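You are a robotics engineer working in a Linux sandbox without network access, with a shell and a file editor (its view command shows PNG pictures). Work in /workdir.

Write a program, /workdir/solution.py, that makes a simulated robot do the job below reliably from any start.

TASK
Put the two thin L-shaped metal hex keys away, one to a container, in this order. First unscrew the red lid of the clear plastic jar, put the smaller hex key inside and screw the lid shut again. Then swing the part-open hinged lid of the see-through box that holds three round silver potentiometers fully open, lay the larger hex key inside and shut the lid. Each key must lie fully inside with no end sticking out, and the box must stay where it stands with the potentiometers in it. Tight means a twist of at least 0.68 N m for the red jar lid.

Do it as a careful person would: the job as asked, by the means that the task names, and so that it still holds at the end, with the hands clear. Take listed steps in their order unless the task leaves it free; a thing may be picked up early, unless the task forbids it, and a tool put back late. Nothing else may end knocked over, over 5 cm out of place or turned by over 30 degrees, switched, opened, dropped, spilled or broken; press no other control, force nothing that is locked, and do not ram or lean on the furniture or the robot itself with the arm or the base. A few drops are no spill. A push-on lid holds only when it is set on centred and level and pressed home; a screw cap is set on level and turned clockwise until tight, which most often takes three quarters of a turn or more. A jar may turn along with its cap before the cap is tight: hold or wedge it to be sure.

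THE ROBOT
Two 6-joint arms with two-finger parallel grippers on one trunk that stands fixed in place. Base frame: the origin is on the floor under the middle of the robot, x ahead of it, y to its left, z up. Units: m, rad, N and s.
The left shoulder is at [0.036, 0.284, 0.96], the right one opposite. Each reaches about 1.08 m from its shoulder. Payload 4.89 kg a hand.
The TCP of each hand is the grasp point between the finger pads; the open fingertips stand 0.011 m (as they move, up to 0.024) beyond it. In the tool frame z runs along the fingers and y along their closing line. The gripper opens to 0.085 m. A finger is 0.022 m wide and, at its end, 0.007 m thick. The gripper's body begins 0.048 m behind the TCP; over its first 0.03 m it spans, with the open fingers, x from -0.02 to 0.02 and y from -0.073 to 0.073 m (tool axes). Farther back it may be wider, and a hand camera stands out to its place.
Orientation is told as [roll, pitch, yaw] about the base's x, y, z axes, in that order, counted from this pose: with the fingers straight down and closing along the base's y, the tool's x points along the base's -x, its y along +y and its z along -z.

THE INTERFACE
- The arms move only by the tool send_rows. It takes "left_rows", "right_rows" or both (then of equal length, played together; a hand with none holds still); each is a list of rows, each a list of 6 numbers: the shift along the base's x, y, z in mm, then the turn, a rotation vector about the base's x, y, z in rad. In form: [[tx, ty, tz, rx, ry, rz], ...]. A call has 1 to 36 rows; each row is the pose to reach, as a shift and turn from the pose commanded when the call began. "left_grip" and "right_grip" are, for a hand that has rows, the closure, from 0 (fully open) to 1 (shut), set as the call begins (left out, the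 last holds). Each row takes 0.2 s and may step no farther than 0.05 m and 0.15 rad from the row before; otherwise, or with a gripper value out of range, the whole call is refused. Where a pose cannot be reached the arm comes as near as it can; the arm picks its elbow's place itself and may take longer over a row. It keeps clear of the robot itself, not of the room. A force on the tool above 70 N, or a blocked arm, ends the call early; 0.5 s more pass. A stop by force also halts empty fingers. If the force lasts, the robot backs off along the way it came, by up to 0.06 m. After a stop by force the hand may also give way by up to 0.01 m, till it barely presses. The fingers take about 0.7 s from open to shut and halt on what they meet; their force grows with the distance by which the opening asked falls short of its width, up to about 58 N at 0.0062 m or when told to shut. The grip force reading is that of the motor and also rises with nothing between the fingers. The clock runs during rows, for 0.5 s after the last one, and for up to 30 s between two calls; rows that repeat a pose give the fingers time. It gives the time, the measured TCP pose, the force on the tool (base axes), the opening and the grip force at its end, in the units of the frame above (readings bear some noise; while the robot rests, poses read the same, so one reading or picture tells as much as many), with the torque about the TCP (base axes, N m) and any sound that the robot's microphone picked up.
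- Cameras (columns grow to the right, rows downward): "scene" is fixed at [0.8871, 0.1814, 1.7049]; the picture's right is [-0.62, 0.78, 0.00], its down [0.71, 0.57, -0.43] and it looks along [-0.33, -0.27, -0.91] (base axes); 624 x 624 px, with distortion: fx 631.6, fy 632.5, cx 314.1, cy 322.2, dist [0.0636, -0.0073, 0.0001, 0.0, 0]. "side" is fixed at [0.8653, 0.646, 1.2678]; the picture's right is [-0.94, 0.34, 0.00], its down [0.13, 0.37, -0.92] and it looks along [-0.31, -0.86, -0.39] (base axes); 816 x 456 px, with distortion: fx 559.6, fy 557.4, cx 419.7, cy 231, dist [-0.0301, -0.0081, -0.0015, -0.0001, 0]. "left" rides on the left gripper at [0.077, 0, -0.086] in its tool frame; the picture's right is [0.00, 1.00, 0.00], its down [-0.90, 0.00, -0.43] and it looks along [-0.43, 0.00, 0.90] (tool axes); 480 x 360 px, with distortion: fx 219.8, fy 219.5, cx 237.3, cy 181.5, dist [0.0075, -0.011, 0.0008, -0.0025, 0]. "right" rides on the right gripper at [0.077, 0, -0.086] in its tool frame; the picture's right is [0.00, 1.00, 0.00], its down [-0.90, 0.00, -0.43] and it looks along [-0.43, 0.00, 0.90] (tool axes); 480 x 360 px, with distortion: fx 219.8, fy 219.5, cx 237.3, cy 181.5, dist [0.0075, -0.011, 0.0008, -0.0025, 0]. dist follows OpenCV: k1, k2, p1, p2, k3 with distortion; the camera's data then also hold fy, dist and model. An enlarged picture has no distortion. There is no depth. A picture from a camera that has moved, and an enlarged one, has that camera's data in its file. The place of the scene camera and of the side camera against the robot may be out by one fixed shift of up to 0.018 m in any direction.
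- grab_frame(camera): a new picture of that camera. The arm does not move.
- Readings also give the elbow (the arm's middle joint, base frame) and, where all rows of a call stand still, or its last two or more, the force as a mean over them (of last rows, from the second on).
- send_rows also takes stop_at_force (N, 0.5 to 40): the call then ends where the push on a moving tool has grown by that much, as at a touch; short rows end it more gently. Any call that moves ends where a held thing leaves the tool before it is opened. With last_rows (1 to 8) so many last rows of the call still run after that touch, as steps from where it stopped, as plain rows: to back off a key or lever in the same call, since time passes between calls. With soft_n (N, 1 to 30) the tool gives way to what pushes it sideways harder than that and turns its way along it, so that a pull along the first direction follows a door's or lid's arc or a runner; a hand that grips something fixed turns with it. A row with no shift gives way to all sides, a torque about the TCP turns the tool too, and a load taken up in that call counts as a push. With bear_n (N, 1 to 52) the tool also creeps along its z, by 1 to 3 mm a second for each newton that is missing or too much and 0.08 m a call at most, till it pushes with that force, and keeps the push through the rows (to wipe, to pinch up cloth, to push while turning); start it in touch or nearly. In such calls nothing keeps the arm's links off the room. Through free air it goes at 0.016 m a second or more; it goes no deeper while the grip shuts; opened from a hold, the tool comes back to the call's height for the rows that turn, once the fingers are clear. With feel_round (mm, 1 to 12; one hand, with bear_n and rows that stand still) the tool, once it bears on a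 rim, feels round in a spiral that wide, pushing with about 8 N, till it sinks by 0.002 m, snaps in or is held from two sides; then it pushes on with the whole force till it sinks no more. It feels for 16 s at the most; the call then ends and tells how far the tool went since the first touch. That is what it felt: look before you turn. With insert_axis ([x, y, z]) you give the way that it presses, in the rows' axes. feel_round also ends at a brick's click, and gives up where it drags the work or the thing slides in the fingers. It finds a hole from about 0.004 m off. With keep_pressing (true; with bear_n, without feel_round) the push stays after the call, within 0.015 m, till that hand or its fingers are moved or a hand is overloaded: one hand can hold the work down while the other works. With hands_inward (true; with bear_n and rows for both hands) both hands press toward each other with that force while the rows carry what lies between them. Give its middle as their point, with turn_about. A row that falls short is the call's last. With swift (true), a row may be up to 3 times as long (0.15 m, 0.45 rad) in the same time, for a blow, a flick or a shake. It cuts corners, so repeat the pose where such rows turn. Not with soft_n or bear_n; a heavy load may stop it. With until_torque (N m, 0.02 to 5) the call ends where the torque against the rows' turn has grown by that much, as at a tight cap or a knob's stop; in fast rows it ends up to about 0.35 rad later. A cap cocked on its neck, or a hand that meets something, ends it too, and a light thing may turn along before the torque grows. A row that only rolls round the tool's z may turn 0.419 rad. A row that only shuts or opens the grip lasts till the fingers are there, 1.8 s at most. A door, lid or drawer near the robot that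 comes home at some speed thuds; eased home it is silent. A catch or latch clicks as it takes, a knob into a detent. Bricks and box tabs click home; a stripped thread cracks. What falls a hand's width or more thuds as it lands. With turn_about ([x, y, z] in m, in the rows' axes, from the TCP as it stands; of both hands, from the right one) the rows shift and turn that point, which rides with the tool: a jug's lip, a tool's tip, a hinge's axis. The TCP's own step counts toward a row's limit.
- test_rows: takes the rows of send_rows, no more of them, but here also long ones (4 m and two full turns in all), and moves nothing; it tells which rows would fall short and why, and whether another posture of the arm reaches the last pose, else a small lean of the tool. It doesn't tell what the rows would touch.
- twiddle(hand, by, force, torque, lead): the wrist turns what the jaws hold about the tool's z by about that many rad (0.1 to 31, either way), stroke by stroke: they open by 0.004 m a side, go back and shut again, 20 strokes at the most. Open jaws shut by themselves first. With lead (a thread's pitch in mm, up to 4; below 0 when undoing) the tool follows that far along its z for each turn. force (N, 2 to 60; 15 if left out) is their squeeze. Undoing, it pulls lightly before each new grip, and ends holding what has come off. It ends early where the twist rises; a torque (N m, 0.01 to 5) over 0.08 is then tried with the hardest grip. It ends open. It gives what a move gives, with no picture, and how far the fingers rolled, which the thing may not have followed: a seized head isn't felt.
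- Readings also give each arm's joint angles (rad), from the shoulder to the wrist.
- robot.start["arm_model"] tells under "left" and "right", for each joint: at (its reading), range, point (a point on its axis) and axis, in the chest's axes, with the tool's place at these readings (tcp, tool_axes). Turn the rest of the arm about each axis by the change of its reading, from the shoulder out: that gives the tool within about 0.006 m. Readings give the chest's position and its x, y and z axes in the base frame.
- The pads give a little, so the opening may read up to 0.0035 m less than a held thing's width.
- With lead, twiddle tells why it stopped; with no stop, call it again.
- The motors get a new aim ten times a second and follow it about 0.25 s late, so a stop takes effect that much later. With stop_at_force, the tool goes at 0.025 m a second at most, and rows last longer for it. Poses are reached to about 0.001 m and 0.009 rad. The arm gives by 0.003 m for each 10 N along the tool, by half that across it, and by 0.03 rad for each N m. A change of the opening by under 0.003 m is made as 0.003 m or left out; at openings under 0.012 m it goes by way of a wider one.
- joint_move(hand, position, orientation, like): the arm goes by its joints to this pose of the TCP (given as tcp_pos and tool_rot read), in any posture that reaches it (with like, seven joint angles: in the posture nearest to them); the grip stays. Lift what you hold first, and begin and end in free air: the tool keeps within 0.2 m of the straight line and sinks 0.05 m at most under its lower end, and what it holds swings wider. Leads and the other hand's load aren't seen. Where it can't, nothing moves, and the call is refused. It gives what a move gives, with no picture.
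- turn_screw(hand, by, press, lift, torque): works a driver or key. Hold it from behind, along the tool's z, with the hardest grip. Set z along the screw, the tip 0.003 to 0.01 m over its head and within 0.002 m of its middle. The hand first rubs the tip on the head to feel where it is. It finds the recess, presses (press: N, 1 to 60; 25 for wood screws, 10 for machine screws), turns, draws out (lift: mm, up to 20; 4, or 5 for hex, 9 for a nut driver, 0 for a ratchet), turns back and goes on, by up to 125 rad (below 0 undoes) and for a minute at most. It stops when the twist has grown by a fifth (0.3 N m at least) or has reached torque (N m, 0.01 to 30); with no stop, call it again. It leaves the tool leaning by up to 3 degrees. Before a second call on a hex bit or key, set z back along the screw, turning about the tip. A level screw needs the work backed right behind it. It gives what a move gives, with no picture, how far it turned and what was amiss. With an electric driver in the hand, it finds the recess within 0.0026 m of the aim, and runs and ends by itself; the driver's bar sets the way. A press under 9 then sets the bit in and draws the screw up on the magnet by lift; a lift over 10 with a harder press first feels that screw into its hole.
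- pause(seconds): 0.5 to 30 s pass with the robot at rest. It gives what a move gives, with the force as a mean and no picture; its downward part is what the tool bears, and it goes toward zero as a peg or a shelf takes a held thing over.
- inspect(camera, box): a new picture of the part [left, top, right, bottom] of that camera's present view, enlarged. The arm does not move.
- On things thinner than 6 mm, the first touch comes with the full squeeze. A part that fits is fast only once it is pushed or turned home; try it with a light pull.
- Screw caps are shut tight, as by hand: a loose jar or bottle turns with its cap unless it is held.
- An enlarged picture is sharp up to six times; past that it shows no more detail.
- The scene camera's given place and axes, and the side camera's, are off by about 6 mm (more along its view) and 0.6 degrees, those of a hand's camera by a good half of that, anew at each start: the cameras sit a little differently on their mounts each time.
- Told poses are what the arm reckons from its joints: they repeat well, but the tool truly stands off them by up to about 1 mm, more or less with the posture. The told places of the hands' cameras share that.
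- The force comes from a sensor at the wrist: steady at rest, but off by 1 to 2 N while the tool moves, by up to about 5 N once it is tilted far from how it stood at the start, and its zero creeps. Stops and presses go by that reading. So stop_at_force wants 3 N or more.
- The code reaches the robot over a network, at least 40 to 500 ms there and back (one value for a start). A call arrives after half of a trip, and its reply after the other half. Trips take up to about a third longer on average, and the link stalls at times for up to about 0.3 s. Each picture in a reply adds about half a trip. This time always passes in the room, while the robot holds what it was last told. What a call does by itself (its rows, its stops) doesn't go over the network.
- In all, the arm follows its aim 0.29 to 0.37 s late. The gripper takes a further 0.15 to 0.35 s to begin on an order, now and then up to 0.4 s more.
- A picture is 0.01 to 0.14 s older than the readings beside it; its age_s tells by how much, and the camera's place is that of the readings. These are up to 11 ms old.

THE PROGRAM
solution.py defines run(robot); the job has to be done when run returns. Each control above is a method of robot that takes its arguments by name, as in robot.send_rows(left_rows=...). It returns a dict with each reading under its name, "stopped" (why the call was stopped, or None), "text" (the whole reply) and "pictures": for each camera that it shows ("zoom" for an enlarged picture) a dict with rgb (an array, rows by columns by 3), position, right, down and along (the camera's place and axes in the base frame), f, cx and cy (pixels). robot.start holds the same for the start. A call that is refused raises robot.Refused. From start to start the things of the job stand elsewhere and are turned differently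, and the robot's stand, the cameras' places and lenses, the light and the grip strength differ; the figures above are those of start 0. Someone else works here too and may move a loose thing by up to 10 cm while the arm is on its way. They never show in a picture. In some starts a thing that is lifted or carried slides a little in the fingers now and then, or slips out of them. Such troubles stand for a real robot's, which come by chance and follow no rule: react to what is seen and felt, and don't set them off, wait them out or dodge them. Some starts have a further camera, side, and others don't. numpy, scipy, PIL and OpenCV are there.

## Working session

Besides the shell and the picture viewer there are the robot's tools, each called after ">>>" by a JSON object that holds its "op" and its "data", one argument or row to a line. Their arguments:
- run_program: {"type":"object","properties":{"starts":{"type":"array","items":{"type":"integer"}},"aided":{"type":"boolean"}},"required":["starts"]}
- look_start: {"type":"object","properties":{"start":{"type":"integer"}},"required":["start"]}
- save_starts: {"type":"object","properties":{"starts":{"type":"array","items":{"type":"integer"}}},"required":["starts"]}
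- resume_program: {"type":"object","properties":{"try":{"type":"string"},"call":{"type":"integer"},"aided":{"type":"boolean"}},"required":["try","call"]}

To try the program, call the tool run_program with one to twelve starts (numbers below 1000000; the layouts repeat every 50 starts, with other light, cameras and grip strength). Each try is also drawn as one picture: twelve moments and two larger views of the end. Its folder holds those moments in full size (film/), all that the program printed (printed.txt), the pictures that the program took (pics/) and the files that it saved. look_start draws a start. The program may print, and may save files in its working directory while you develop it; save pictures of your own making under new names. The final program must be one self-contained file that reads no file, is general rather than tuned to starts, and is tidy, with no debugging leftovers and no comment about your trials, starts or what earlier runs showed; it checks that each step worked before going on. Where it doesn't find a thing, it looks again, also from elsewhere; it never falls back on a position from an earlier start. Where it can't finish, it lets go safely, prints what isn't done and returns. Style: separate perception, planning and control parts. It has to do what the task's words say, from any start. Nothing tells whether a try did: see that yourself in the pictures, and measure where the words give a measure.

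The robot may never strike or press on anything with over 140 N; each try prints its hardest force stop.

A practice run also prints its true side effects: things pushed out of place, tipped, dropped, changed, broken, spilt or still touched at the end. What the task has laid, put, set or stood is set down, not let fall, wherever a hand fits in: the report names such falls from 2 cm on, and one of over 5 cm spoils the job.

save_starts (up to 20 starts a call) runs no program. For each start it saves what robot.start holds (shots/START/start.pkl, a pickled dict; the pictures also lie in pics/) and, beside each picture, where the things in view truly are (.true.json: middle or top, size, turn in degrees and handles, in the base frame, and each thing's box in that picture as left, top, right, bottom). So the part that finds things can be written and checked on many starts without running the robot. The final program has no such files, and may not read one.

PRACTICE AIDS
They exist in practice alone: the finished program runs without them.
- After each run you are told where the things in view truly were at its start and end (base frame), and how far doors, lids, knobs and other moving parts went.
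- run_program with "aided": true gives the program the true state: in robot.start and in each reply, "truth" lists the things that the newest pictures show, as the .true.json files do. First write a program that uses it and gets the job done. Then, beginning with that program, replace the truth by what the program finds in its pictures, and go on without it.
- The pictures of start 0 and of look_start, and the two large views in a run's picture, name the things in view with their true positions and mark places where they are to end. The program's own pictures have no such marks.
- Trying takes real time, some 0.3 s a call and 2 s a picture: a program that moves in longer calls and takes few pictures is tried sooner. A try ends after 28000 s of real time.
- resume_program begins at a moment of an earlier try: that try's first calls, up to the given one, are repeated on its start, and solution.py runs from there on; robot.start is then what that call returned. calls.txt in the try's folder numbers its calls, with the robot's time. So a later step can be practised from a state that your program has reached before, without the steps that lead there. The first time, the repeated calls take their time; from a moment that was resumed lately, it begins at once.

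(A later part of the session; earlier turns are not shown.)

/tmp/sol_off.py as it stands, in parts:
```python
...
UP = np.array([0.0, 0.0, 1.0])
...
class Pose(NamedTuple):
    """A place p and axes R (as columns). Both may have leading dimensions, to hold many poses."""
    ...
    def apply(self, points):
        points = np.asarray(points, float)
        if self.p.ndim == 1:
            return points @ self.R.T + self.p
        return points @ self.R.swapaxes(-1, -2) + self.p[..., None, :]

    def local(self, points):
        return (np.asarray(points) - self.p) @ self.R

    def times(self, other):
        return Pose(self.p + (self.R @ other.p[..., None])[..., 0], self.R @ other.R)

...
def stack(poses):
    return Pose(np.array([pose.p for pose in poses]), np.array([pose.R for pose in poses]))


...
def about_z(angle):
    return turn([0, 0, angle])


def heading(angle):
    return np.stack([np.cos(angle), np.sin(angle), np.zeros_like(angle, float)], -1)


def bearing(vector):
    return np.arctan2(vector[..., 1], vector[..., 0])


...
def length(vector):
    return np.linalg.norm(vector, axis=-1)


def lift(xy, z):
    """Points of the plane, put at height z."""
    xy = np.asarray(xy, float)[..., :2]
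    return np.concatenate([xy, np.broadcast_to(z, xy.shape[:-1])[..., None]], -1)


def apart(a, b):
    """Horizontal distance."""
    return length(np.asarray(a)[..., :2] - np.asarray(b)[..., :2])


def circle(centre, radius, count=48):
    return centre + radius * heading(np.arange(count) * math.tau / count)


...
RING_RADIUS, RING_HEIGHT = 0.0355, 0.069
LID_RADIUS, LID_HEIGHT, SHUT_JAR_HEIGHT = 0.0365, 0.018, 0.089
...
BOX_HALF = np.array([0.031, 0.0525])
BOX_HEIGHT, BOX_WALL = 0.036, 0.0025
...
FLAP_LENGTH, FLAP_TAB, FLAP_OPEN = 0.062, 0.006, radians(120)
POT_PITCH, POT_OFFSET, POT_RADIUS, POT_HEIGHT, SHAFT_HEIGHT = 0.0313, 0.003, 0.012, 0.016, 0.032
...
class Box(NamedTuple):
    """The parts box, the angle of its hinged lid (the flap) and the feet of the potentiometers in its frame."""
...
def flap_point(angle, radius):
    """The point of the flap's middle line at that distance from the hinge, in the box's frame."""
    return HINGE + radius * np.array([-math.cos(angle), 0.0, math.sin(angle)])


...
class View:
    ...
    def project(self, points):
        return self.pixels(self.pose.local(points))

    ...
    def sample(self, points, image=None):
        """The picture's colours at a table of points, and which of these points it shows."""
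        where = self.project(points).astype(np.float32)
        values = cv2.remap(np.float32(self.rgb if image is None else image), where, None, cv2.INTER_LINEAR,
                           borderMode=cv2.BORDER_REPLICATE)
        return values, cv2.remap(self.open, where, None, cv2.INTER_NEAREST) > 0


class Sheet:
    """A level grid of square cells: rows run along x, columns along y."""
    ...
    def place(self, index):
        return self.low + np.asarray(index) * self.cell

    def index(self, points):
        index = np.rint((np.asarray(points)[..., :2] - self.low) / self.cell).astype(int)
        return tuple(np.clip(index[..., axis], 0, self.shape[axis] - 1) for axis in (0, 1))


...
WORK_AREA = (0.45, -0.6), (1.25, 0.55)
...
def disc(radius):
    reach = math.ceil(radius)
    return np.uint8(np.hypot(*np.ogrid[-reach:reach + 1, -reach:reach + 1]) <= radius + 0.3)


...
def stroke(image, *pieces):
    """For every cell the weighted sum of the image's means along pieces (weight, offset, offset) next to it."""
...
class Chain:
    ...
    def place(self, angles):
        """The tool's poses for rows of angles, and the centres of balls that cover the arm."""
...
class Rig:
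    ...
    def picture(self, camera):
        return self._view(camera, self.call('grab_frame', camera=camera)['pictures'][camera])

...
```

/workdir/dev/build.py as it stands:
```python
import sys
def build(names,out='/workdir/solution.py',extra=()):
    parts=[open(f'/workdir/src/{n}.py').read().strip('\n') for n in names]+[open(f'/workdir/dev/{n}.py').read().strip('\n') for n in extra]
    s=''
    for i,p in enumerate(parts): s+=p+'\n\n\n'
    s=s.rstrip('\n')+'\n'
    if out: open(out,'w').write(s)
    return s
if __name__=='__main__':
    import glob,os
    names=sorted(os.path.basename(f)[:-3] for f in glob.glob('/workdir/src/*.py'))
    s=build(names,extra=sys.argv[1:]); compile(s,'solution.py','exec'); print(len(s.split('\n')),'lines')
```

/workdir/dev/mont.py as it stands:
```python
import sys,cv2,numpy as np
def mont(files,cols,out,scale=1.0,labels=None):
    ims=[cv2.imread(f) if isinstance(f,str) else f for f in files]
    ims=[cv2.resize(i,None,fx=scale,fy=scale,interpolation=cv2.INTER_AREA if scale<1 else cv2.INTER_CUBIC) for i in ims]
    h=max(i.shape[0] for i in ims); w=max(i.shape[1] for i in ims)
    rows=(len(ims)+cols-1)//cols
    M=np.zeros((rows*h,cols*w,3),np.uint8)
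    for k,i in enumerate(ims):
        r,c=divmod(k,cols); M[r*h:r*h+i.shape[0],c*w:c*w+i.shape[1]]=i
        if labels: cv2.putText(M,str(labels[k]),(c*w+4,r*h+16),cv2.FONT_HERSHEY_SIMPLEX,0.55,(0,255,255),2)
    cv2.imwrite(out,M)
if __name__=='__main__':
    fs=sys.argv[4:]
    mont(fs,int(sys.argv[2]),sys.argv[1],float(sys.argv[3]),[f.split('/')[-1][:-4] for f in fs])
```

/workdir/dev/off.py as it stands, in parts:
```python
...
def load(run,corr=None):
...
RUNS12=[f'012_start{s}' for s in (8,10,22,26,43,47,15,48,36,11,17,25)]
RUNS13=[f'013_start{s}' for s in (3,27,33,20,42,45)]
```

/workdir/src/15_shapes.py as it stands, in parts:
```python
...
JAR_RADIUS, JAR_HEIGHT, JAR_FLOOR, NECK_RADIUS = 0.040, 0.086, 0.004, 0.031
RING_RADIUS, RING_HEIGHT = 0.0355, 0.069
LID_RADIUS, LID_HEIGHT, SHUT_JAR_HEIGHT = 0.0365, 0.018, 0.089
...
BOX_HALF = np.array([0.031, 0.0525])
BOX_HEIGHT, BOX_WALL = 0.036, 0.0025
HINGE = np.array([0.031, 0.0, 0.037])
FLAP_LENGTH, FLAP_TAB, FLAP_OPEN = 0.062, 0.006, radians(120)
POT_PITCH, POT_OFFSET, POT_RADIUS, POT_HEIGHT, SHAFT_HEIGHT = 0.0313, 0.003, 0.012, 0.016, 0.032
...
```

View /tmp/m.png

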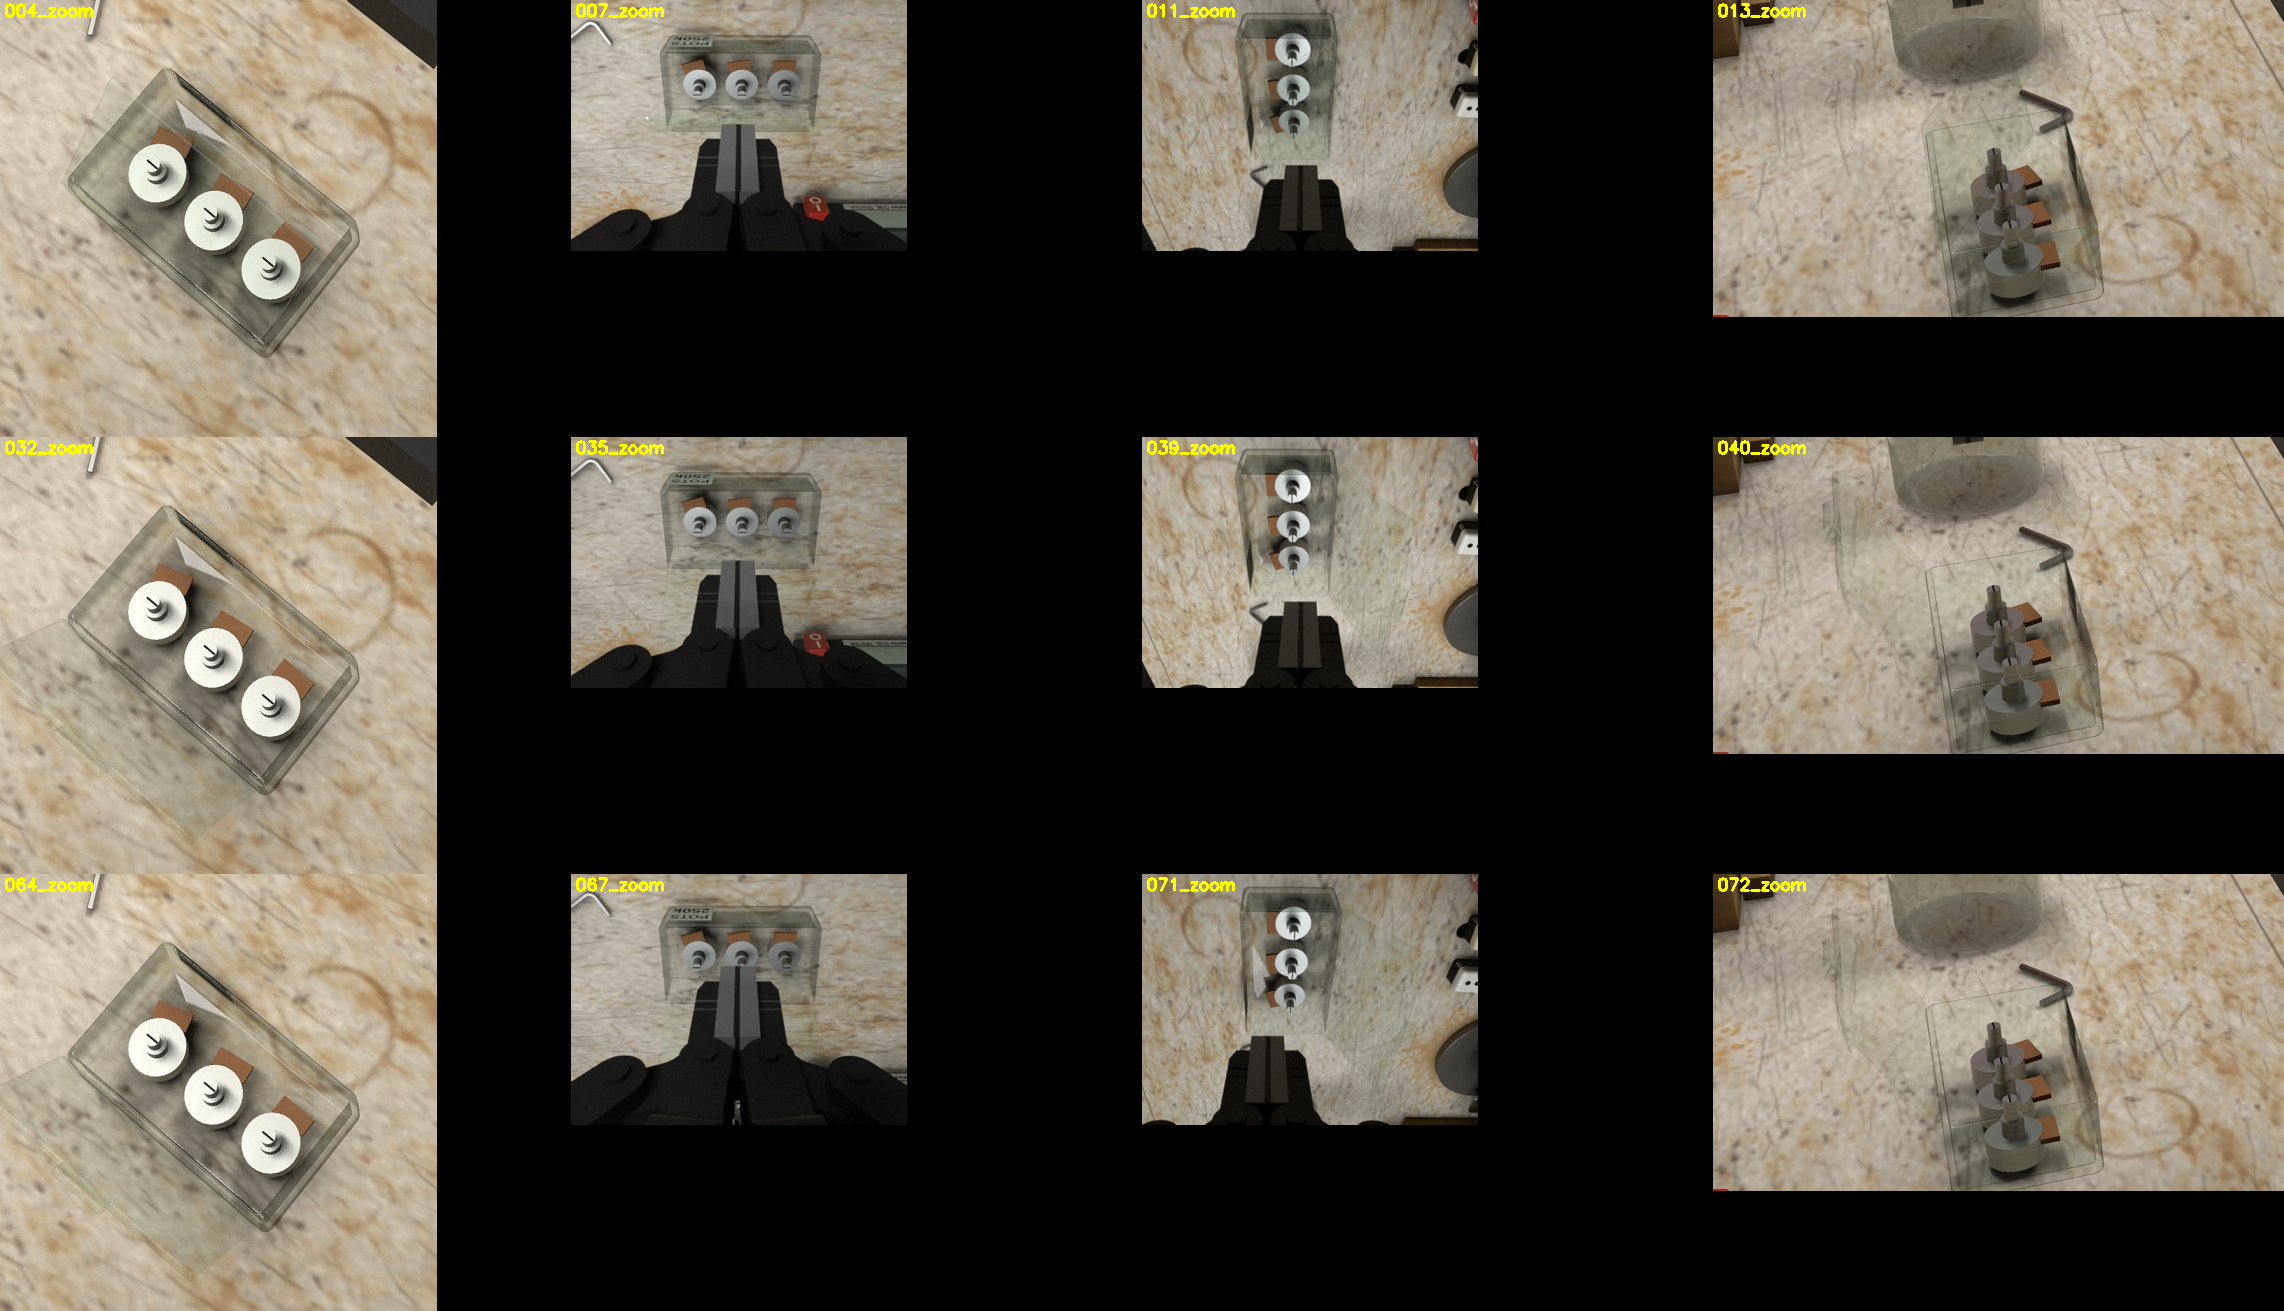

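```bash
cd /workdir && cat > /tmp/a.py <<'EOF'
exec(open('/workdir/dev/off.py').read())
def green(rgb):
    L=np.log(cv2.GaussianBlur(np.float32(rgb),(0,0),1.5)+5)
    u=L[...,0]-L[...,2]; g=L[...,1]-(L[...,0]+L[...,2])/2
    hp=lambda a:a-cv2.GaussianBlur(a,(0,0),8)
    a,b=hp(u).ravel(),hp(g).ravel(); m=(abs(a)<0.15)&(abs(b)<0.02); k=(a[m]*b[m]).sum()/(a[m]**2).sum()
    g=g-k*u; print('%.2f'%k,end=' ')
    return cv2.resize(cv2.cvtColor(np.uint8(np.clip(100+(g-np.median(g))*2500,0,255)),cv2.COLOR_GRAY2BGR),None,fx=300/len(g),fy=300/len(g),interpolation=cv2.INTER_AREA)
ims=[green(cv2.imread(f'/workdir/runs/009_start0/pics/{n}_zoom.png')[...,::-1]) for n in('004','007','011','032','035','039')]
for run in RUNS12[:3]:
    V=load(run); 
    for tag in ('scenebox','clear parts box','boxside'):
        v=[v for v in V if v.tag==tag][0]; ims.append(green(v.rgb))
mont(ims,3,'/tmp/m.png',1)
EOF
python /tmp/a.py
```

```text
0.09 0.08 0.10 0.08 0.09 0.10 0.08 0.10 0.11 0.10 0.10 0.11 0.09 0.08 0.07 
```

View /tmp/m.png

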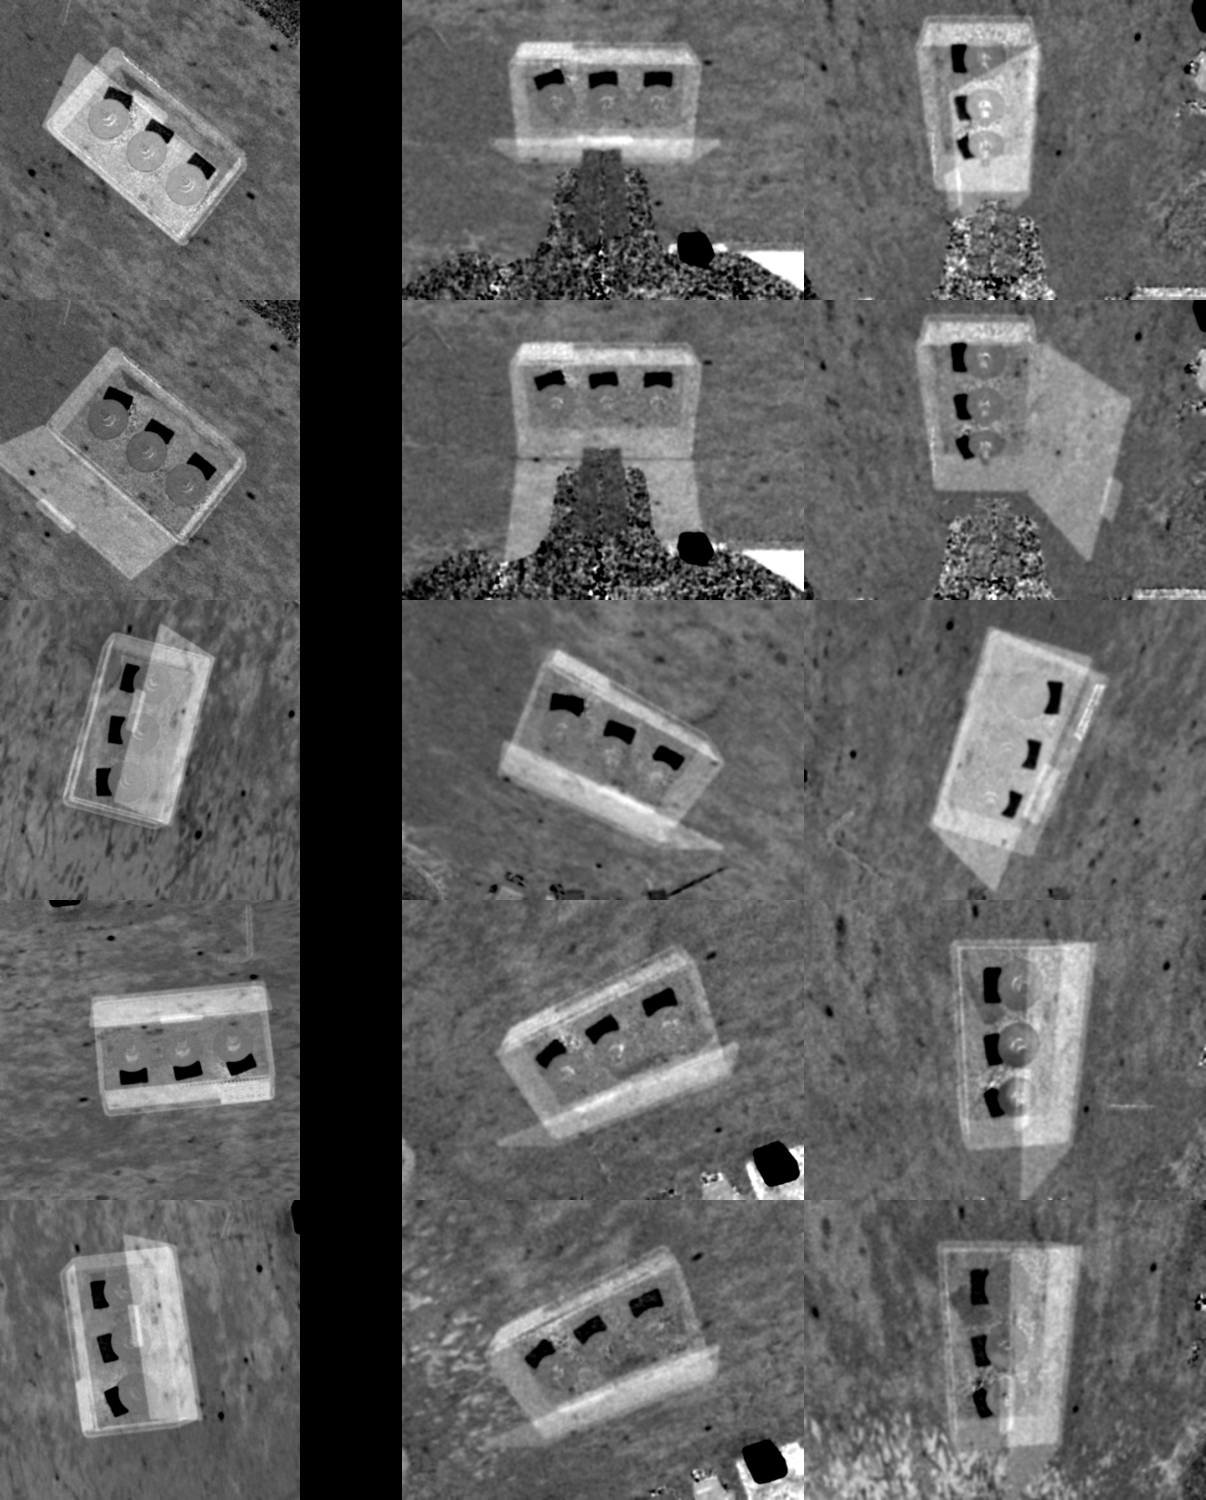

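```bash
cd /workdir && cat > src/24_jar.py <<'EOF'
# ======================================================================================
# Perception: the jar and its lid
# ======================================================================================

def redness(colours):
    """From 0 for wood, orange and grey to 1 for red and pink."""
    red, green, blue = np.moveaxis(colours, -1, 0)
    return np.clip(((red - green - 1.5 * np.maximum(green - blue, 0)) / (red + 30) - 0.06) / 0.14, 0, 1)


def around(image, radius):
    """For every cell the image's mean on a circle about it."""
    return stroke(image, *((1 / 24, spot, spot) for spot in circle(0 * UP, radius, 24)))


def find_red_round(view, sheet, height, filled):
    """(score, centre) for the best match to the lid (filled) or to the ring under the open jar's neck."""
    colours, shown = view.sample(sheet.points(height))
    red = redness(colours) * shown
    middle = around(red, RING_RADIUS / 2 / sheet.cell)
    scores = (around(cv2.dilate(red, disc(0.002 / sheet.cell)), (RING_RADIUS - 0.002) / sheet.cell)
              - around(red, (RING_RADIUS + 0.005) / sheet.cell) - (1 - middle if filled else middle))
    scores = cv2.GaussianBlur(scores, (0, 0), 0.001 / sheet.cell)
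    return scores.max(), lift(sheet.place(np.unravel_index(scores.argmax(), scores.shape)), height)


def fit_red_edge(view, centre):
    """The exact centre and the radius of the outer edge of the lid or ring; the sides that show are left out."""
    ways, radii = circle(0 * UP, 1, 90), RING_RADIUS + np.arange(-0.007, 0.007, 0.0002)
    for _ in range(2):
        colours, shown = view.sample(centre + radii[:, None] * ways[:, None])
        shade = ndimage.gaussian_filter1d((colours[..., 0] - colours[..., 1]) / (colours[..., 0] + 30), 1.5, order=1)
        edge = shade.argmin(1)
        good = shown.all(1) & (redness(colours).max(1) > 0.5) & (ways @ (view.pose.p - centre) < RING_RADIUS - 0.003)
        if good.sum() < 30:
            return None
        points = (centre + radii[edge, None] * ways)[good]
        fit = optimize.least_squares(lambda values: apart(points, values) - values[2], [*centre[:2], RING_RADIUS],
                                     loss='cauchy', f_scale=0.0004, x_scale=0.001)
        centre = lift(fit.x, centre[2])
    return (centre, fit.x[2]) if np.median(abs(fit.fun)) < 0.0006 else None
EOF
cat > src/25_box.py <<'EOF'
# ======================================================================================
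# Perception: the parts box
# ======================================================================================

def pot_scores(view, sheet, bench):
    """For every cell: does the round edge of a potentiometer's top run about it?"""
    colours, shown = view.sample(sheet.points(bench + POT_HEIGHT))
    logs = cv2.GaussianBlur(np.log(colours + 20), (0, 0), 0.0005 / sheet.cell)
    slopes = np.stack(np.gradient(logs, axis=(0, 1)), -1) * (0.001 / sheet.cell * shown[..., None, None])
    scores = 0
    for way in circle(0 * UP, 1, 24):
        outward, sideways = (abs(slopes @ np.float32(axis[:2])).max(-1) for axis in (way, np.cross(way, UP)))
        spot = way * POT_RADIUS / sheet.cell
        scores += stroke((outward - sideways) / (outward + sideways + 0.04), (1 / 24, spot, spot))
    return scores


def find_pot_row(view, sheet, bench):
    """(score, pose) for the best row of three potentiometers; it runs along the pose's y."""
    scores = cv2.dilate(pot_scores(view, sheet, bench), disc(0.0012 / sheet.cell))
    best = -np.inf, None
    for yaw in np.radians(np.arange(-90, 90, 3)):
        step = heading(yaw + math.pi / 2) * POT_PITCH / sheet.cell
        three = np.array([scores, stroke(scores, (1, step, step)), stroke(scores, (1, -step, -step))])
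        row = (three.min(0) + three.mean(0)) / 2
        if row.max() > best[0]:
            best = row.max(), Pose(lift(sheet.place(np.unravel_index(row.argmax(), row.shape)), bench), about_z(yaw))
    return best


def box_faces(angle):
    """Floor, walls and flap, each by its four corners in the box's frame."""
    floor = lift(BOX_HALF * np.array([(-1, -1), (1, -1), (1, 1), (-1, 1)]), 0.0)
    walls = [[a, b, b + BOX_HEIGHT * UP, a + BOX_HEIGHT * UP] for a, b in zip(floor, np.roll(floor, 1, 0))]
    flap = [flap_point(angle, radius) + (0, side * BOX_HALF[1], 0)
            for radius, side in ((0, -1), (0, 1), (FLAP_LENGTH, 1), (FLAP_LENGTH, -1))]
    return np.array([floor, *walls, flap])


class Tint:
    """The faint green that each layer of the box's plastic adds to a picture."""

    def __init__(self, view):
        self.view, self.scale = view, 200 / view.size.min()
        usable = np.float32((view.open > 0) & (view.rgb.max(-1) < 250) & (view.rgb.min(-1) > 20))
        colours, self.weight = (cv2.resize(image, None, fx=self.scale, fy=self.scale, interpolation=cv2.INTER_AREA)
                                for image in (np.float32(view.rgb), usable))
        green = np.log(colours + 5) @ np.float32([-0.59, 1, -0.41])
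        green -= np.median(green)
        self.weight = self.weight ** 4 / (1 + ((green - 0.02) / 0.05) ** 8)
        self.detail = self._detail(green)

    def _detail(self, image):
        usual = cv2.blur(image * self.weight, (19, 19)) / (cv2.blur(self.weight, (19, 19)) + 1e-3)
        return (image - usual) * self.weight

    def likeness(self, pose, angle):
        """How well a box that stands so explains the picture, up to 1."""
        layers = np.zeros(self.weight.shape, np.float32)
        for face in box_faces(angle):
            corners = np.int32(16 * ((self.view.project(pose.apply(face)) + 0.5) * self.scale - 0.5))
            layers += cv2.fillConvexPoly(np.zeros(layers.shape, np.uint8), corners, 255, cv2.LINE_AA, 4)
        near = cv2.blur(layers, (19, 19)) > 1
        model, seen = self._detail(cv2.blur(layers, (2, 2), anchor=(0, 0)) if False else layers)[near], self.detail[near]
        return float(model @ seen / (length(model) * length(seen) + 1e-9))


def fit_box(views, row):
    """(likeness, box) out of close views and the pose of its row of potentiometers."""
    tints = [Tint(view) for view in views]

    def likeness(values):
        pose = row.times(Pose(lift(values / 1000, 0.0), about_z(radians(values[2]))))
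        return np.mean([tint.likeness(pose, radians(values[3])) for tint in tints]), pose

    guesses = [np.array([-1000 * POT_OFFSET * math.cos(radians(yaw)), 0, yaw, angle])
               for yaw in (0, 180) for angle in range(0, 126, 5)]
    guess = max(guesses, key=lambda values: likeness(values)[0])
    simplex = guess + np.vstack([np.zeros(4), np.diag([2, 2, 2, 5])])
    values = optimize.minimize(lambda values: -likeness(values)[0], guess, method='Nelder-Mead',
                               options={'initial_simplex': simplex, 'xatol': 0.1, 'fatol': 1e-3}).x
    score, pose = likeness(values)
    pots = pose.local(row.apply(np.outer([-1, 0, 1], [0, POT_PITCH, 0])))
    return score, Box(pose, np.clip(radians(values[3]), 0, FLAP_OPEN), pots)
EOF
sed -i 's/cv2.blur(layers, (2, 2), anchor=(0, 0)) if False else layers/layers/' src/25_box.py
cat > /tmp/r.py <<'EOF'
exec(open('/workdir/dev/off.py').read())
cal=pickle.load(open('/tmp/cal.pkl','rb'))
for run in RUNS12+RUNS13:
    corr={c:Pose(*v) for c,v in cal[run][0].items()}; H=cal[run][1]
    V=load(run,corr); T=V[-1].truth; tag=lambda t:[v for v in V if v.tag==t]
    sc=tag('scene')[0]; J=np.array(T['plastic jar']['centre']); B=np.array(T['clear parts box']['centre'])
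    t=time.time(); s,c=find_red_round(sc,Sheet(*WORK_AREA,0.002),H+SHUT_JAR_HEIGHT,True); o='J %.2f %s'%(s,(1000*(c-J)[:2]).round(0))
    for v in tag('plastic jar'):
        s,c=find_red_round(v,Sheet.around(c,0.07,0.001),c[2],True); f=fit_red_edge(v,c); o+=' %.2f %s %.1f'%(s,(1000*(f[0]-J)[:2]).round(1),1000*f[1])
    s,row=find_pot_row(sc,Sheet(*WORK_AREA,0.001),H); o+=' | row %.2f %s'%(s,(1000*(row.p-B)[:2]).round(0))
    for v in tag('scenebox')+tag('clear parts box')+tag('boxside'):
        s,r=find_pot_row(v,Sheet.around(row.p,0.07,0.0005),H); l,b=fit_box([v],r)
        o+=' | %.2f %.2f %s y%.1f a%.0f'%(s,l,(1000*(b.pose.p-B)[:2]).round(1),math.degrees(bearing(b.pose.R[:,0])),math.degrees(b.angle))
    print(run[9:],o,'%.0fs'%(time.time()-t))
EOF
timeout 550 python -u /tmp/r.py
```

```text
8 J 0.98 [0. 0.] 1.00 [0.5 0.2] 36.5 | row 0.62 [ 3. -1.] | 0.80 0.58 [2.3 0.2] y-0.4 a49 | 0.63 0.41 [1.9 0.8] y179.9 a63 | 0.72 0.59 [0.3 0.3] y-0.0 a49 6s
10 J 0.66 [-2.  0.] 0.95 [ 0.5 -0.4] 36.5 | row 0.57 [1. 0.] | 0.73 0.64 [ 1.  -0.7] y-0.1 a48 | 0.67 0.30 [3.6 0.5] y178.1 a69 | 0.82 0.40 [0.8 0. ] y-1.0 a0 6s
22 J 0.78 [-2.  0.] 0.94 [0.2 0. ] 36.6 | row 0.51 [1. 0.] | 0.73 0.58 [1.3 0.5] y-0.2 a49 | 0.61 0.38 [1.4 0.6] y0.0 a48 | 0.77 0.42 [ 0.6 -1.1] y-0.5 a10 5s
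26 J 0.98 [0. 2.] 1.00 [-0.4  0.6] 36.6 | row 0.70 [2. 0.] | 0.84 0.66 [1.3 1.3] y0.0 a49 | 0.54 0.50 [0.6 0.2] y-0.2 a49 | 0.85 0.52 [1.  0.3] y0.2 a24 5s
43 J 0.70 [0. 0.] 1.00 [0.2 0.9] 36.5 | row 0.71 [2. 0.] | 0.84 0.50 [ 0.6 -1.4] y-0.1 a48 | 0.60 0.47 [0.1 0.6] y-0.4 a0 | 0.86 0.56 [0.3 0.4] y-0.1 a78 5s
47 J 0.98 [-2.  0.] 1.00 [-0.6  0.4] 36.6 | row 0.65 [1. 0.] | 0.82 0.52 [0.9 0.2] y-0.6 a49 | 0.60 0.50 [ 1.1 -0.3] y0.0 a48 | 0.84 0.58 [ 1.  -0.5] y-0.1 a49 5s
15 J 0.98 [0. 0.] 0.97 [-0.9  0.7] 36.6 | row 0.67 [2. 0.] | 0.83 0.58 [-0.1  1.7] y-0.4 a50 | 0.84 0.61 [0.2 0.1] y0.1 a49 | 0.85 0.55 [1.  0.3] y-0.2 a77 5s
48 J 0.99 [0. 0.] 1.00 [-0.8  0. ] 36.5 | row 0.53 [ 1. -1.] | 0.69 0.55 [-0.2  1.1] y0.0 a50 | 0.57 0.53 [1.5 0.1] y0.1 a48 | 0.84 0.55 [0.7 0.8] y0.1 a33 5s
36 J 0.67 [0. 0.] 1.00 [-0.2 -0.3] 36.6 | row 0.56 [2. 0.] | 0.77 0.46 [ 1.1 -1.4] y0.1 a0 | 0.59 0.44 [ 1.1 -0.1] y-0.2 a50 | 0.85 0.47 [ 1.1 -0.1] y-0.3 a23 5s
11 J 0.69 [0. 2.] 1.00 [ 0.2 -0.3] 36.7 | row 0.70 [ 2. -0.] | 0.87 0.55 [ 0.2 -0.2] y0.0 a0 | 0.71 0.42 [0.3 0.6] y-0.5 a10 | 0.75 0.53 [ 0.3 -0.6] y0.8 a21 5s
17 J 0.97 [0. 2.] 1.00 [0.6 0.4] 36.5 | row 0.71 [2. 0.] | 0.84 0.64 [1.1 0.2] y-0.2 a50 | 0.63 0.43 [1.7 0.1] y-0.3 a48 | 0.82 0.55 [ 1.3 -1.1] y-0.0 a49 6s
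25 J 0.99 [0. 0.] 1.00 [-0.9  1. ] 36.5 | row 0.48 [ 2. -1.] | 0.65 0.53 [0.8 1.1] y-0.1 a50 | 0.74 0.48 [-0.6  0.8] y-0.5 a49 | 0.75 0.54 [-1.1 -0.7] y0.5 a23 6s
3 J 0.97 [0. 0.] | row 0.73 [ 2. -1.] | 0.85 0.66 [1.2 0.1] y0.1 a11 | 0.59 0.41 [2.1 0.2] y0.2 a48 | 0.82 0.49 [ 1.5 -1.1] y0.1 a49 5s
27 J 0.74 [-2.  2.] | row 0.64 [1. 1.] | 0.80 0.61 [0.2 0.7] y-0.1 a48 | 0.71 0.40 [ 0.7 -0.1] y0.2 a49 | 0.79 0.39 [ 0.5 -0.1] y0.2 a24 6s
33 J 0.96 [-2.  2.] | row 0.75 [1. 0.] | 0.87 0.59 [-0.5  0.5] y-0.3 a8 | 0.60 0.41 [ 1.7 -0.7] y0.2 a48 | 0.83 0.49 [ 1.  -2.1] y-0.0 a49 6s
20 J 0.98 [-2.  0.] | row 0.63 [ 1. -1.] | 0.78 0.52 [0.6 0.3] y-0.3 a49 | 0.62 0.42 [ 0.4 -0.3] y-0.3 a49 | 0.83 0.50 [ 0.8 -0.2] y-0.0 a78 6s
42 J 0.86 [ 0. -2.] | row 0.31 [ 2. -1.] | 0.62 0.63 [2.2 1.4] y-0.4 a50 | 0.61 0.36 [2.9 0.9] y-179.8 a117 | 0.81 0.47 [ 1.4 -2.1] y-0.4 a9 6s
45 J 0.97 [0. 0.] | row 0.60 [ 2. -0.] | 0.80 0.64 [0.8 0.7] y0.3 a49 5s
```

```bash
cd /workdir && cat > /tmp/r2.py <<'EOF'
exec(open('/workdir/dev/off.py').read())
cal=pickle.load(open('/tmp/cal.pkl','rb')); ims=[]
for run,tg in (('012_start11','scenebox'),('013_start3','scenebox'),('012_start15','boxside'),('012_start26','boxside'),('012_start43','clear parts box'),('013_start42','clear parts box')):
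    corr={c:Pose(*v) for c,v in cal[run][0].items()}; H=cal[run][1]
    V=load(run,corr); T=V[-1].truth; v=[v for v in V if v.tag==tg][0]
    B=Pose(lift(T['clear parts box']['centre'],H),np.eye(3)); t=Tint(v)
    im=cv2.resize(cv2.cvtColor(np.uint8(np.clip(128+t.detail*6000,0,255)),cv2.COLOR_GRAY2BGR),None,fx=2,fy=2)
    im2=im.copy()
    for f in box_faces(radians(49.7)): cv2.polylines(im2,[np.int32(16*((v.project(B.apply(f))+0.5)*t.scale*2-0.5))],True,(0,0,255),1,cv2.LINE_AA,4)
    ims+=[im[:,-466:][:,:400] if im.shape[1]>400 else im,im2[:,-466:][:,:400] if im.shape[1]>400 else im2]
    print(' '.join('%d:%.2f'%(a,t.likeness(B,radians(a))) for a in range(0,126,10)))
mont(ims,4,'/tmp/m.png',1)
EOF
python /tmp/r2.py
```

```text
0:0.50 10:0.42 20:0.42 30:0.43 40:0.45 50:0.51 60:0.46 70:0.49 80:0.32 90:0.28 100:0.29 110:0.27 120:0.28
0:0.56 10:0.60 20:0.56 30:0.55 40:0.55 50:0.62 60:0.52 70:0.55 80:0.53 90:0.42 100:0.43 110:0.40 120:0.40
0:0.51 10:0.49 20:0.51 30:0.50 40:0.50 50:0.54 60:0.48 70:0.52 80:0.51 90:0.32 100:0.32 110:0.31 120:0.31
0:0.46 10:0.44 20:0.46 30:0.47 40:0.45 50:0.51 60:0.43 70:0.46 80:0.47 90:0.30 100:0.30 110:0.27 120:0.27
0:0.42 10:0.42 20:0.33 30:0.34 40:0.36 50:0.45 60:0.35 70:0.32 80:0.24 90:0.22 100:0.23 110:0.22 120:0.23
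0:0.26 10:0.18 20:0.24 30:0.23 40:0.21 50:0.31 60:0.20 70:0.15 80:0.16 90:0.16 100:0.16 110:0.16 120:0.16
```

View /tmp/m.png

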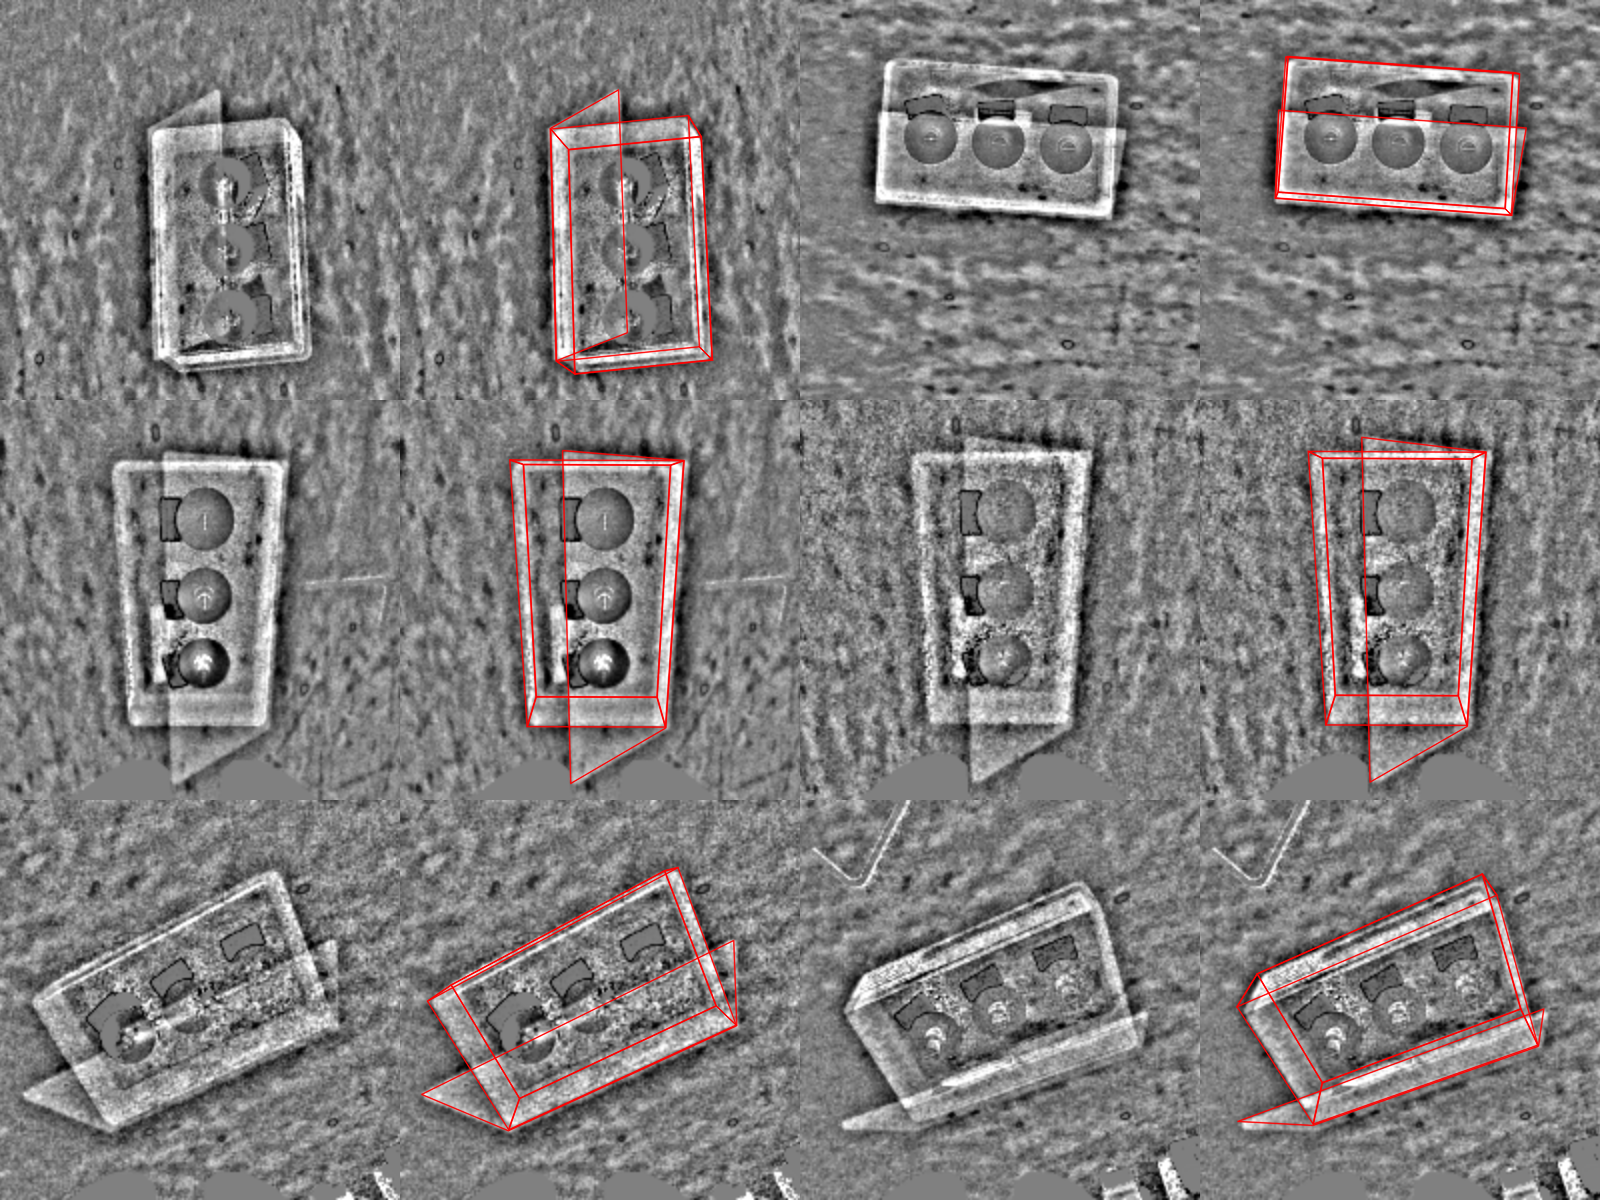

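```bash
cd /workdir && cat > /tmp/r3.py <<'EOF'
exec(open('/workdir/dev/off.py').read())
cal=pickle.load(open('/tmp/cal.pkl','rb')); ims=[]
def walls(half,z0):
    floor = lift(half * np.array([(-1, -1), (1, -1), (1, 1), (-1, 1)]), z0)
    return floor,[np.array([a, b, lift(b,BOX_HEIGHT), lift(a,BOX_HEIGHT)]) for a, b in zip(floor, np.roll(floor, 1, 0))]
W=[]
for run in RUNS12:
    corr={c:Pose(*v) for c,v in cal[run][0].items()}; H=cal[run][1]
    V=load(run,corr); T=V[-1].truth
    for tg in ('scenebox','clear parts box','boxside'):
        v=[v for v in V if v.tag==tg][0]
        B=Pose(lift(T['clear parts box']['centre'],H),np.eye(3)); t=Tint(v)
        def draw(fs):
            L=np.zeros(t.weight.shape,np.float32)
            for f in fs: L+=cv2.fillConvexPoly(np.zeros(L.shape,np.uint8),cv2.convexHull(np.int32(16*((v.project(B.apply(f))+0.5)*t.scale-0.5))),255,cv2.LINE_AA,4)
            return L/255
        f0,w0=walls(BOX_HALF,0); f1,w1=walls(BOX_HALF-0.002,0.002); a=radians(49.7)
        tab=np.array([flap_point(a,r)+(0,s*0.012,0) for r,s in((0.06,-1),(0.06,1),(0.068,1),(0.068,-1))])
        comps=[draw([f0]),draw([f1]),draw(w0),draw(w1),draw([np.vstack([circle(np.array([0.003,y,z]),0.012,16) for z in(0.004,0.016)]) for y in(-0.0313,0,0.0313)]),draw(box_faces(a)[-1:]),draw([tab])]
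        A=np.stack([t._detail(c).ravel() for c in comps],1); w=np.linalg.lstsq(A,t.detail.ravel(),rcond=None)[0]; W.append(w)
print((1000*np.median(np.reshape(W,(-1,3,7)),0)).round(1), (1000*np.std(W,0)).round(1))
EOF
python /tmp/r3.py
```

```text
[[ 3.7  0.8  5.4 10.2 -4.3 18.9 14.1]
 [ 1.6  2.3  8.3  9.  -2.2 13.5 13.2]
 [ 0.8  4.2 10.   9.1 -7.6 14.1 14.8]] [3.  3.3 3.2 1.6 4.9 3.5 5.3]
```

```bash
cd /workdir && python - <<'EOF'
s=open('/workdir/src/25_box.py').read()
a=s.index('def box_faces'); b=s.index('class Tint')
s=s[:a]+'''def box_faces(angle):
    """(tint, corners in the box's frame) of its floor, the two skins of its walls, its flap and the flap's tab."""
    faces = []
    for inset in (0.0, BOX_WALL):
        floor = lift((BOX_HALF - inset) * np.array([(-1, -1), (1, -1), (1, 1), (-1, 1)]), inset)
        faces += [(0.15, floor)] + [(0.6, np.vstack([ends, lift(ends[::-1], BOX_HEIGHT)]))
                                    for ends in np.stack([floor, np.roll(floor, 1, 0)], 1)]
    for near, far, half in ((0, FLAP_LENGTH, BOX_HALF[1]), (FLAP_LENGTH - 0.002, FLAP_LENGTH + FLAP_TAB, TAB_HALF)):
        faces.append((1.0, np.array([flap_point(angle, radius) + (0, side * half, 0)
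                                     for radius, side in ((near, -1), (near, 1), (far, 1), (far, -1))])))
    return faces


'''+s[b:]
s=s.replace("for face in box_faces(angle):","for tint, face in box_faces(angle):").replace("layers += cv2.fillConvexPoly(np.zeros(layers.shape, np.uint8), corners, 255, cv2.LINE_AA, 4)","layers += cv2.fillConvexPoly(np.zeros(layers.shape, np.uint8), corners, 255 * tint, cv2.LINE_AA, 4)")
s=s.replace("(19, 19)","self.SURROUND").replace('''adds to a picture."""
''','''adds to a picture."""
    SURROUND = 25, 25
''')
open('/workdir/src/25_box.py','w').write(s)
s=open('/workdir/src/15_shapes.py').read()
s=s.replace("FLAP_LENGTH, FLAP_TAB, FLAP_OPEN = 0.062, 0.006, radians(120)","FLAP_LENGTH, FLAP_TAB, TAB_HALF, FLAP_OPEN = 0.062, 0.006, 0.012, radians(120)").replace("0.036, 0.0025","0.036, 0.002").replace("RING_RADIUS, RING_HEIGHT = 0.0355, 0.069","RING_RADIUS, RING_HEIGHT = 0.036, 0.069")
open('/workdir/src/15_shapes.py','w').write(s)
EOF
timeout 550 python -u /tmp/r.py | sed 's/J.*| row/row/'
```

```text
8 row 0.62 [ 3. -1.] | 0.80 0.77 [ 2.3 -0.1] y-0.1 a49 | 0.63 0.68 [1.7 0.8] y-1.1 a48 | 0.72 0.69 [0.2 0.3] y-0.1 a49 5s
10 row 0.57 [1. 0.] | 0.73 0.77 [ 0.6 -0.8] y-0.5 a48 | 0.67 0.58 [1.  1.5] y-0.3 a49 | 0.82 0.52 [ 0.3 -0. ] y-0.5 a9 5s
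22 row 0.51 [1. 0.] | 0.73 0.77 [1.3 0.2] y-0.2 a49 | 0.61 0.56 [0.8 0.8] y-0.5 a49 | 0.77 0.64 [ 1.3 -0.6] y-0.2 a49 5s
26 row 0.70 [2. 0.] | 0.84 0.77 [1.1 1.1] y-0.0 a49 | 0.54 0.67 [0.8 0.3] y-0.1 a49 | 0.85 0.70 [ 1.1 -0.2] y-0.0 a49 5s
43 row 0.71 [2. 0.] | 0.84 0.69 [ 0.2 -1.2] y-0.4 a49 | 0.60 0.67 [0.4 0.4] y-0.0 a49 | 0.86 0.71 [ 0.1 -0.2] y0.0 a49 5s
47 row 0.65 [1. 0.] | 0.82 0.71 [1.  0.2] y-0.1 a49 | 0.60 0.66 [ 0.5 -0. ] y-0.1 a49 | 0.84 0.67 [ 0.9 -0.5] y-0.1 a49 5s
15 row 0.67 [2. 0.] | 0.83 0.68 [-0.   1.5] y-0.3 a50 | 0.84 0.73 [ 0.4 -0.2] y-0.0 a49 | 0.85 0.70 [ 0.8 -0.4] y-0.0 a49 5s
48 row 0.53 [ 1. -1.] | 0.69 0.66 [-0.1  1. ] y-0.1 a50 | 0.57 0.68 [0.9 0.1] y-0.1 a49 | 0.84 0.71 [0.6 0.3] y0.4 a50 5s
36 row 0.56 [2. 0.] | 0.77 0.70 [ 0.9 -1.1] y-0.5 a49 | 0.59 0.62 [ 1.6 -0. ] y-0.1 a49 | 0.85 0.62 [ 1.4 -0.8] y0.1 a49 5s
11 row 0.70 [ 2. -0.] | 0.87 0.68 [ 0.1 -0.1] y-0.7 a0 | 0.71 0.68 [0.7 0.6] y-0.1 a49 | 0.75 0.65 [ 0.4 -0.1] y0.1 a49 5s
17 row 0.71 [2. 0.] | 0.84 0.68 [ 1.1 -0. ] y-0.2 a50 | 0.63 0.62 [1.2 0.4] y-0.7 a49 | 0.82 0.65 [ 1.1 -1.3] y-0.0 a49 5s
25 row 0.48 [ 2. -1.] | 0.65 0.60 [0.9 0.7] y0.1 a50 | 0.74 0.67 [-0.2  0.9] y-0.2 a49 | 0.75 0.67 [-1.  -0.2] y0.1 a49 5s
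3 row 0.73 [ 2. -1.] | 0.85 0.76 [1.2 0.2] y0.1 a50 | 0.59 0.57 [1.7 0.2] y-0.1 a49 | 0.82 0.57 [ 1.3 -1. ] y0.1 a49 5s
27 row 0.64 [1. 1.] | 0.80 0.77 [-0.   0.3] y-0.2 a49 | 0.71 0.52 [0.6 0. ] y0.3 a49 | 0.79 0.49 [-0.2  0.4] y0.3 a80 5s
33 row 0.75 [1. 0.] | 0.87 0.71 [-0.3  0.3] y-0.1 a49 | 0.60 0.58 [ 0.9 -0.3] y-0.3 a49 | 0.83 0.60 [ 0.7 -2. ] y0.0 a50 5s
20 row 0.63 [ 1. -1.] | 0.78 0.70 [0.6 0.1] y-0.0 a49 | 0.62 0.61 [ 0.7 -0.3] y-0.2 a49 | 0.83 0.64 [ 0.5 -1. ] y0.2 a49 5s
42 row 0.31 [ 2. -1.] | 0.62 0.75 [2.  0.7] y-0.3 a50 | 0.61 0.64 [2.2 0.5] y-0.0 a49 | 0.81 0.69 [ 2.  -1.5] y-0.5 a49 5s
45 row 0.60 [ 2. -0.] | 0.80 0.77 [0.7 0.7] y0.1 a50 4s
```

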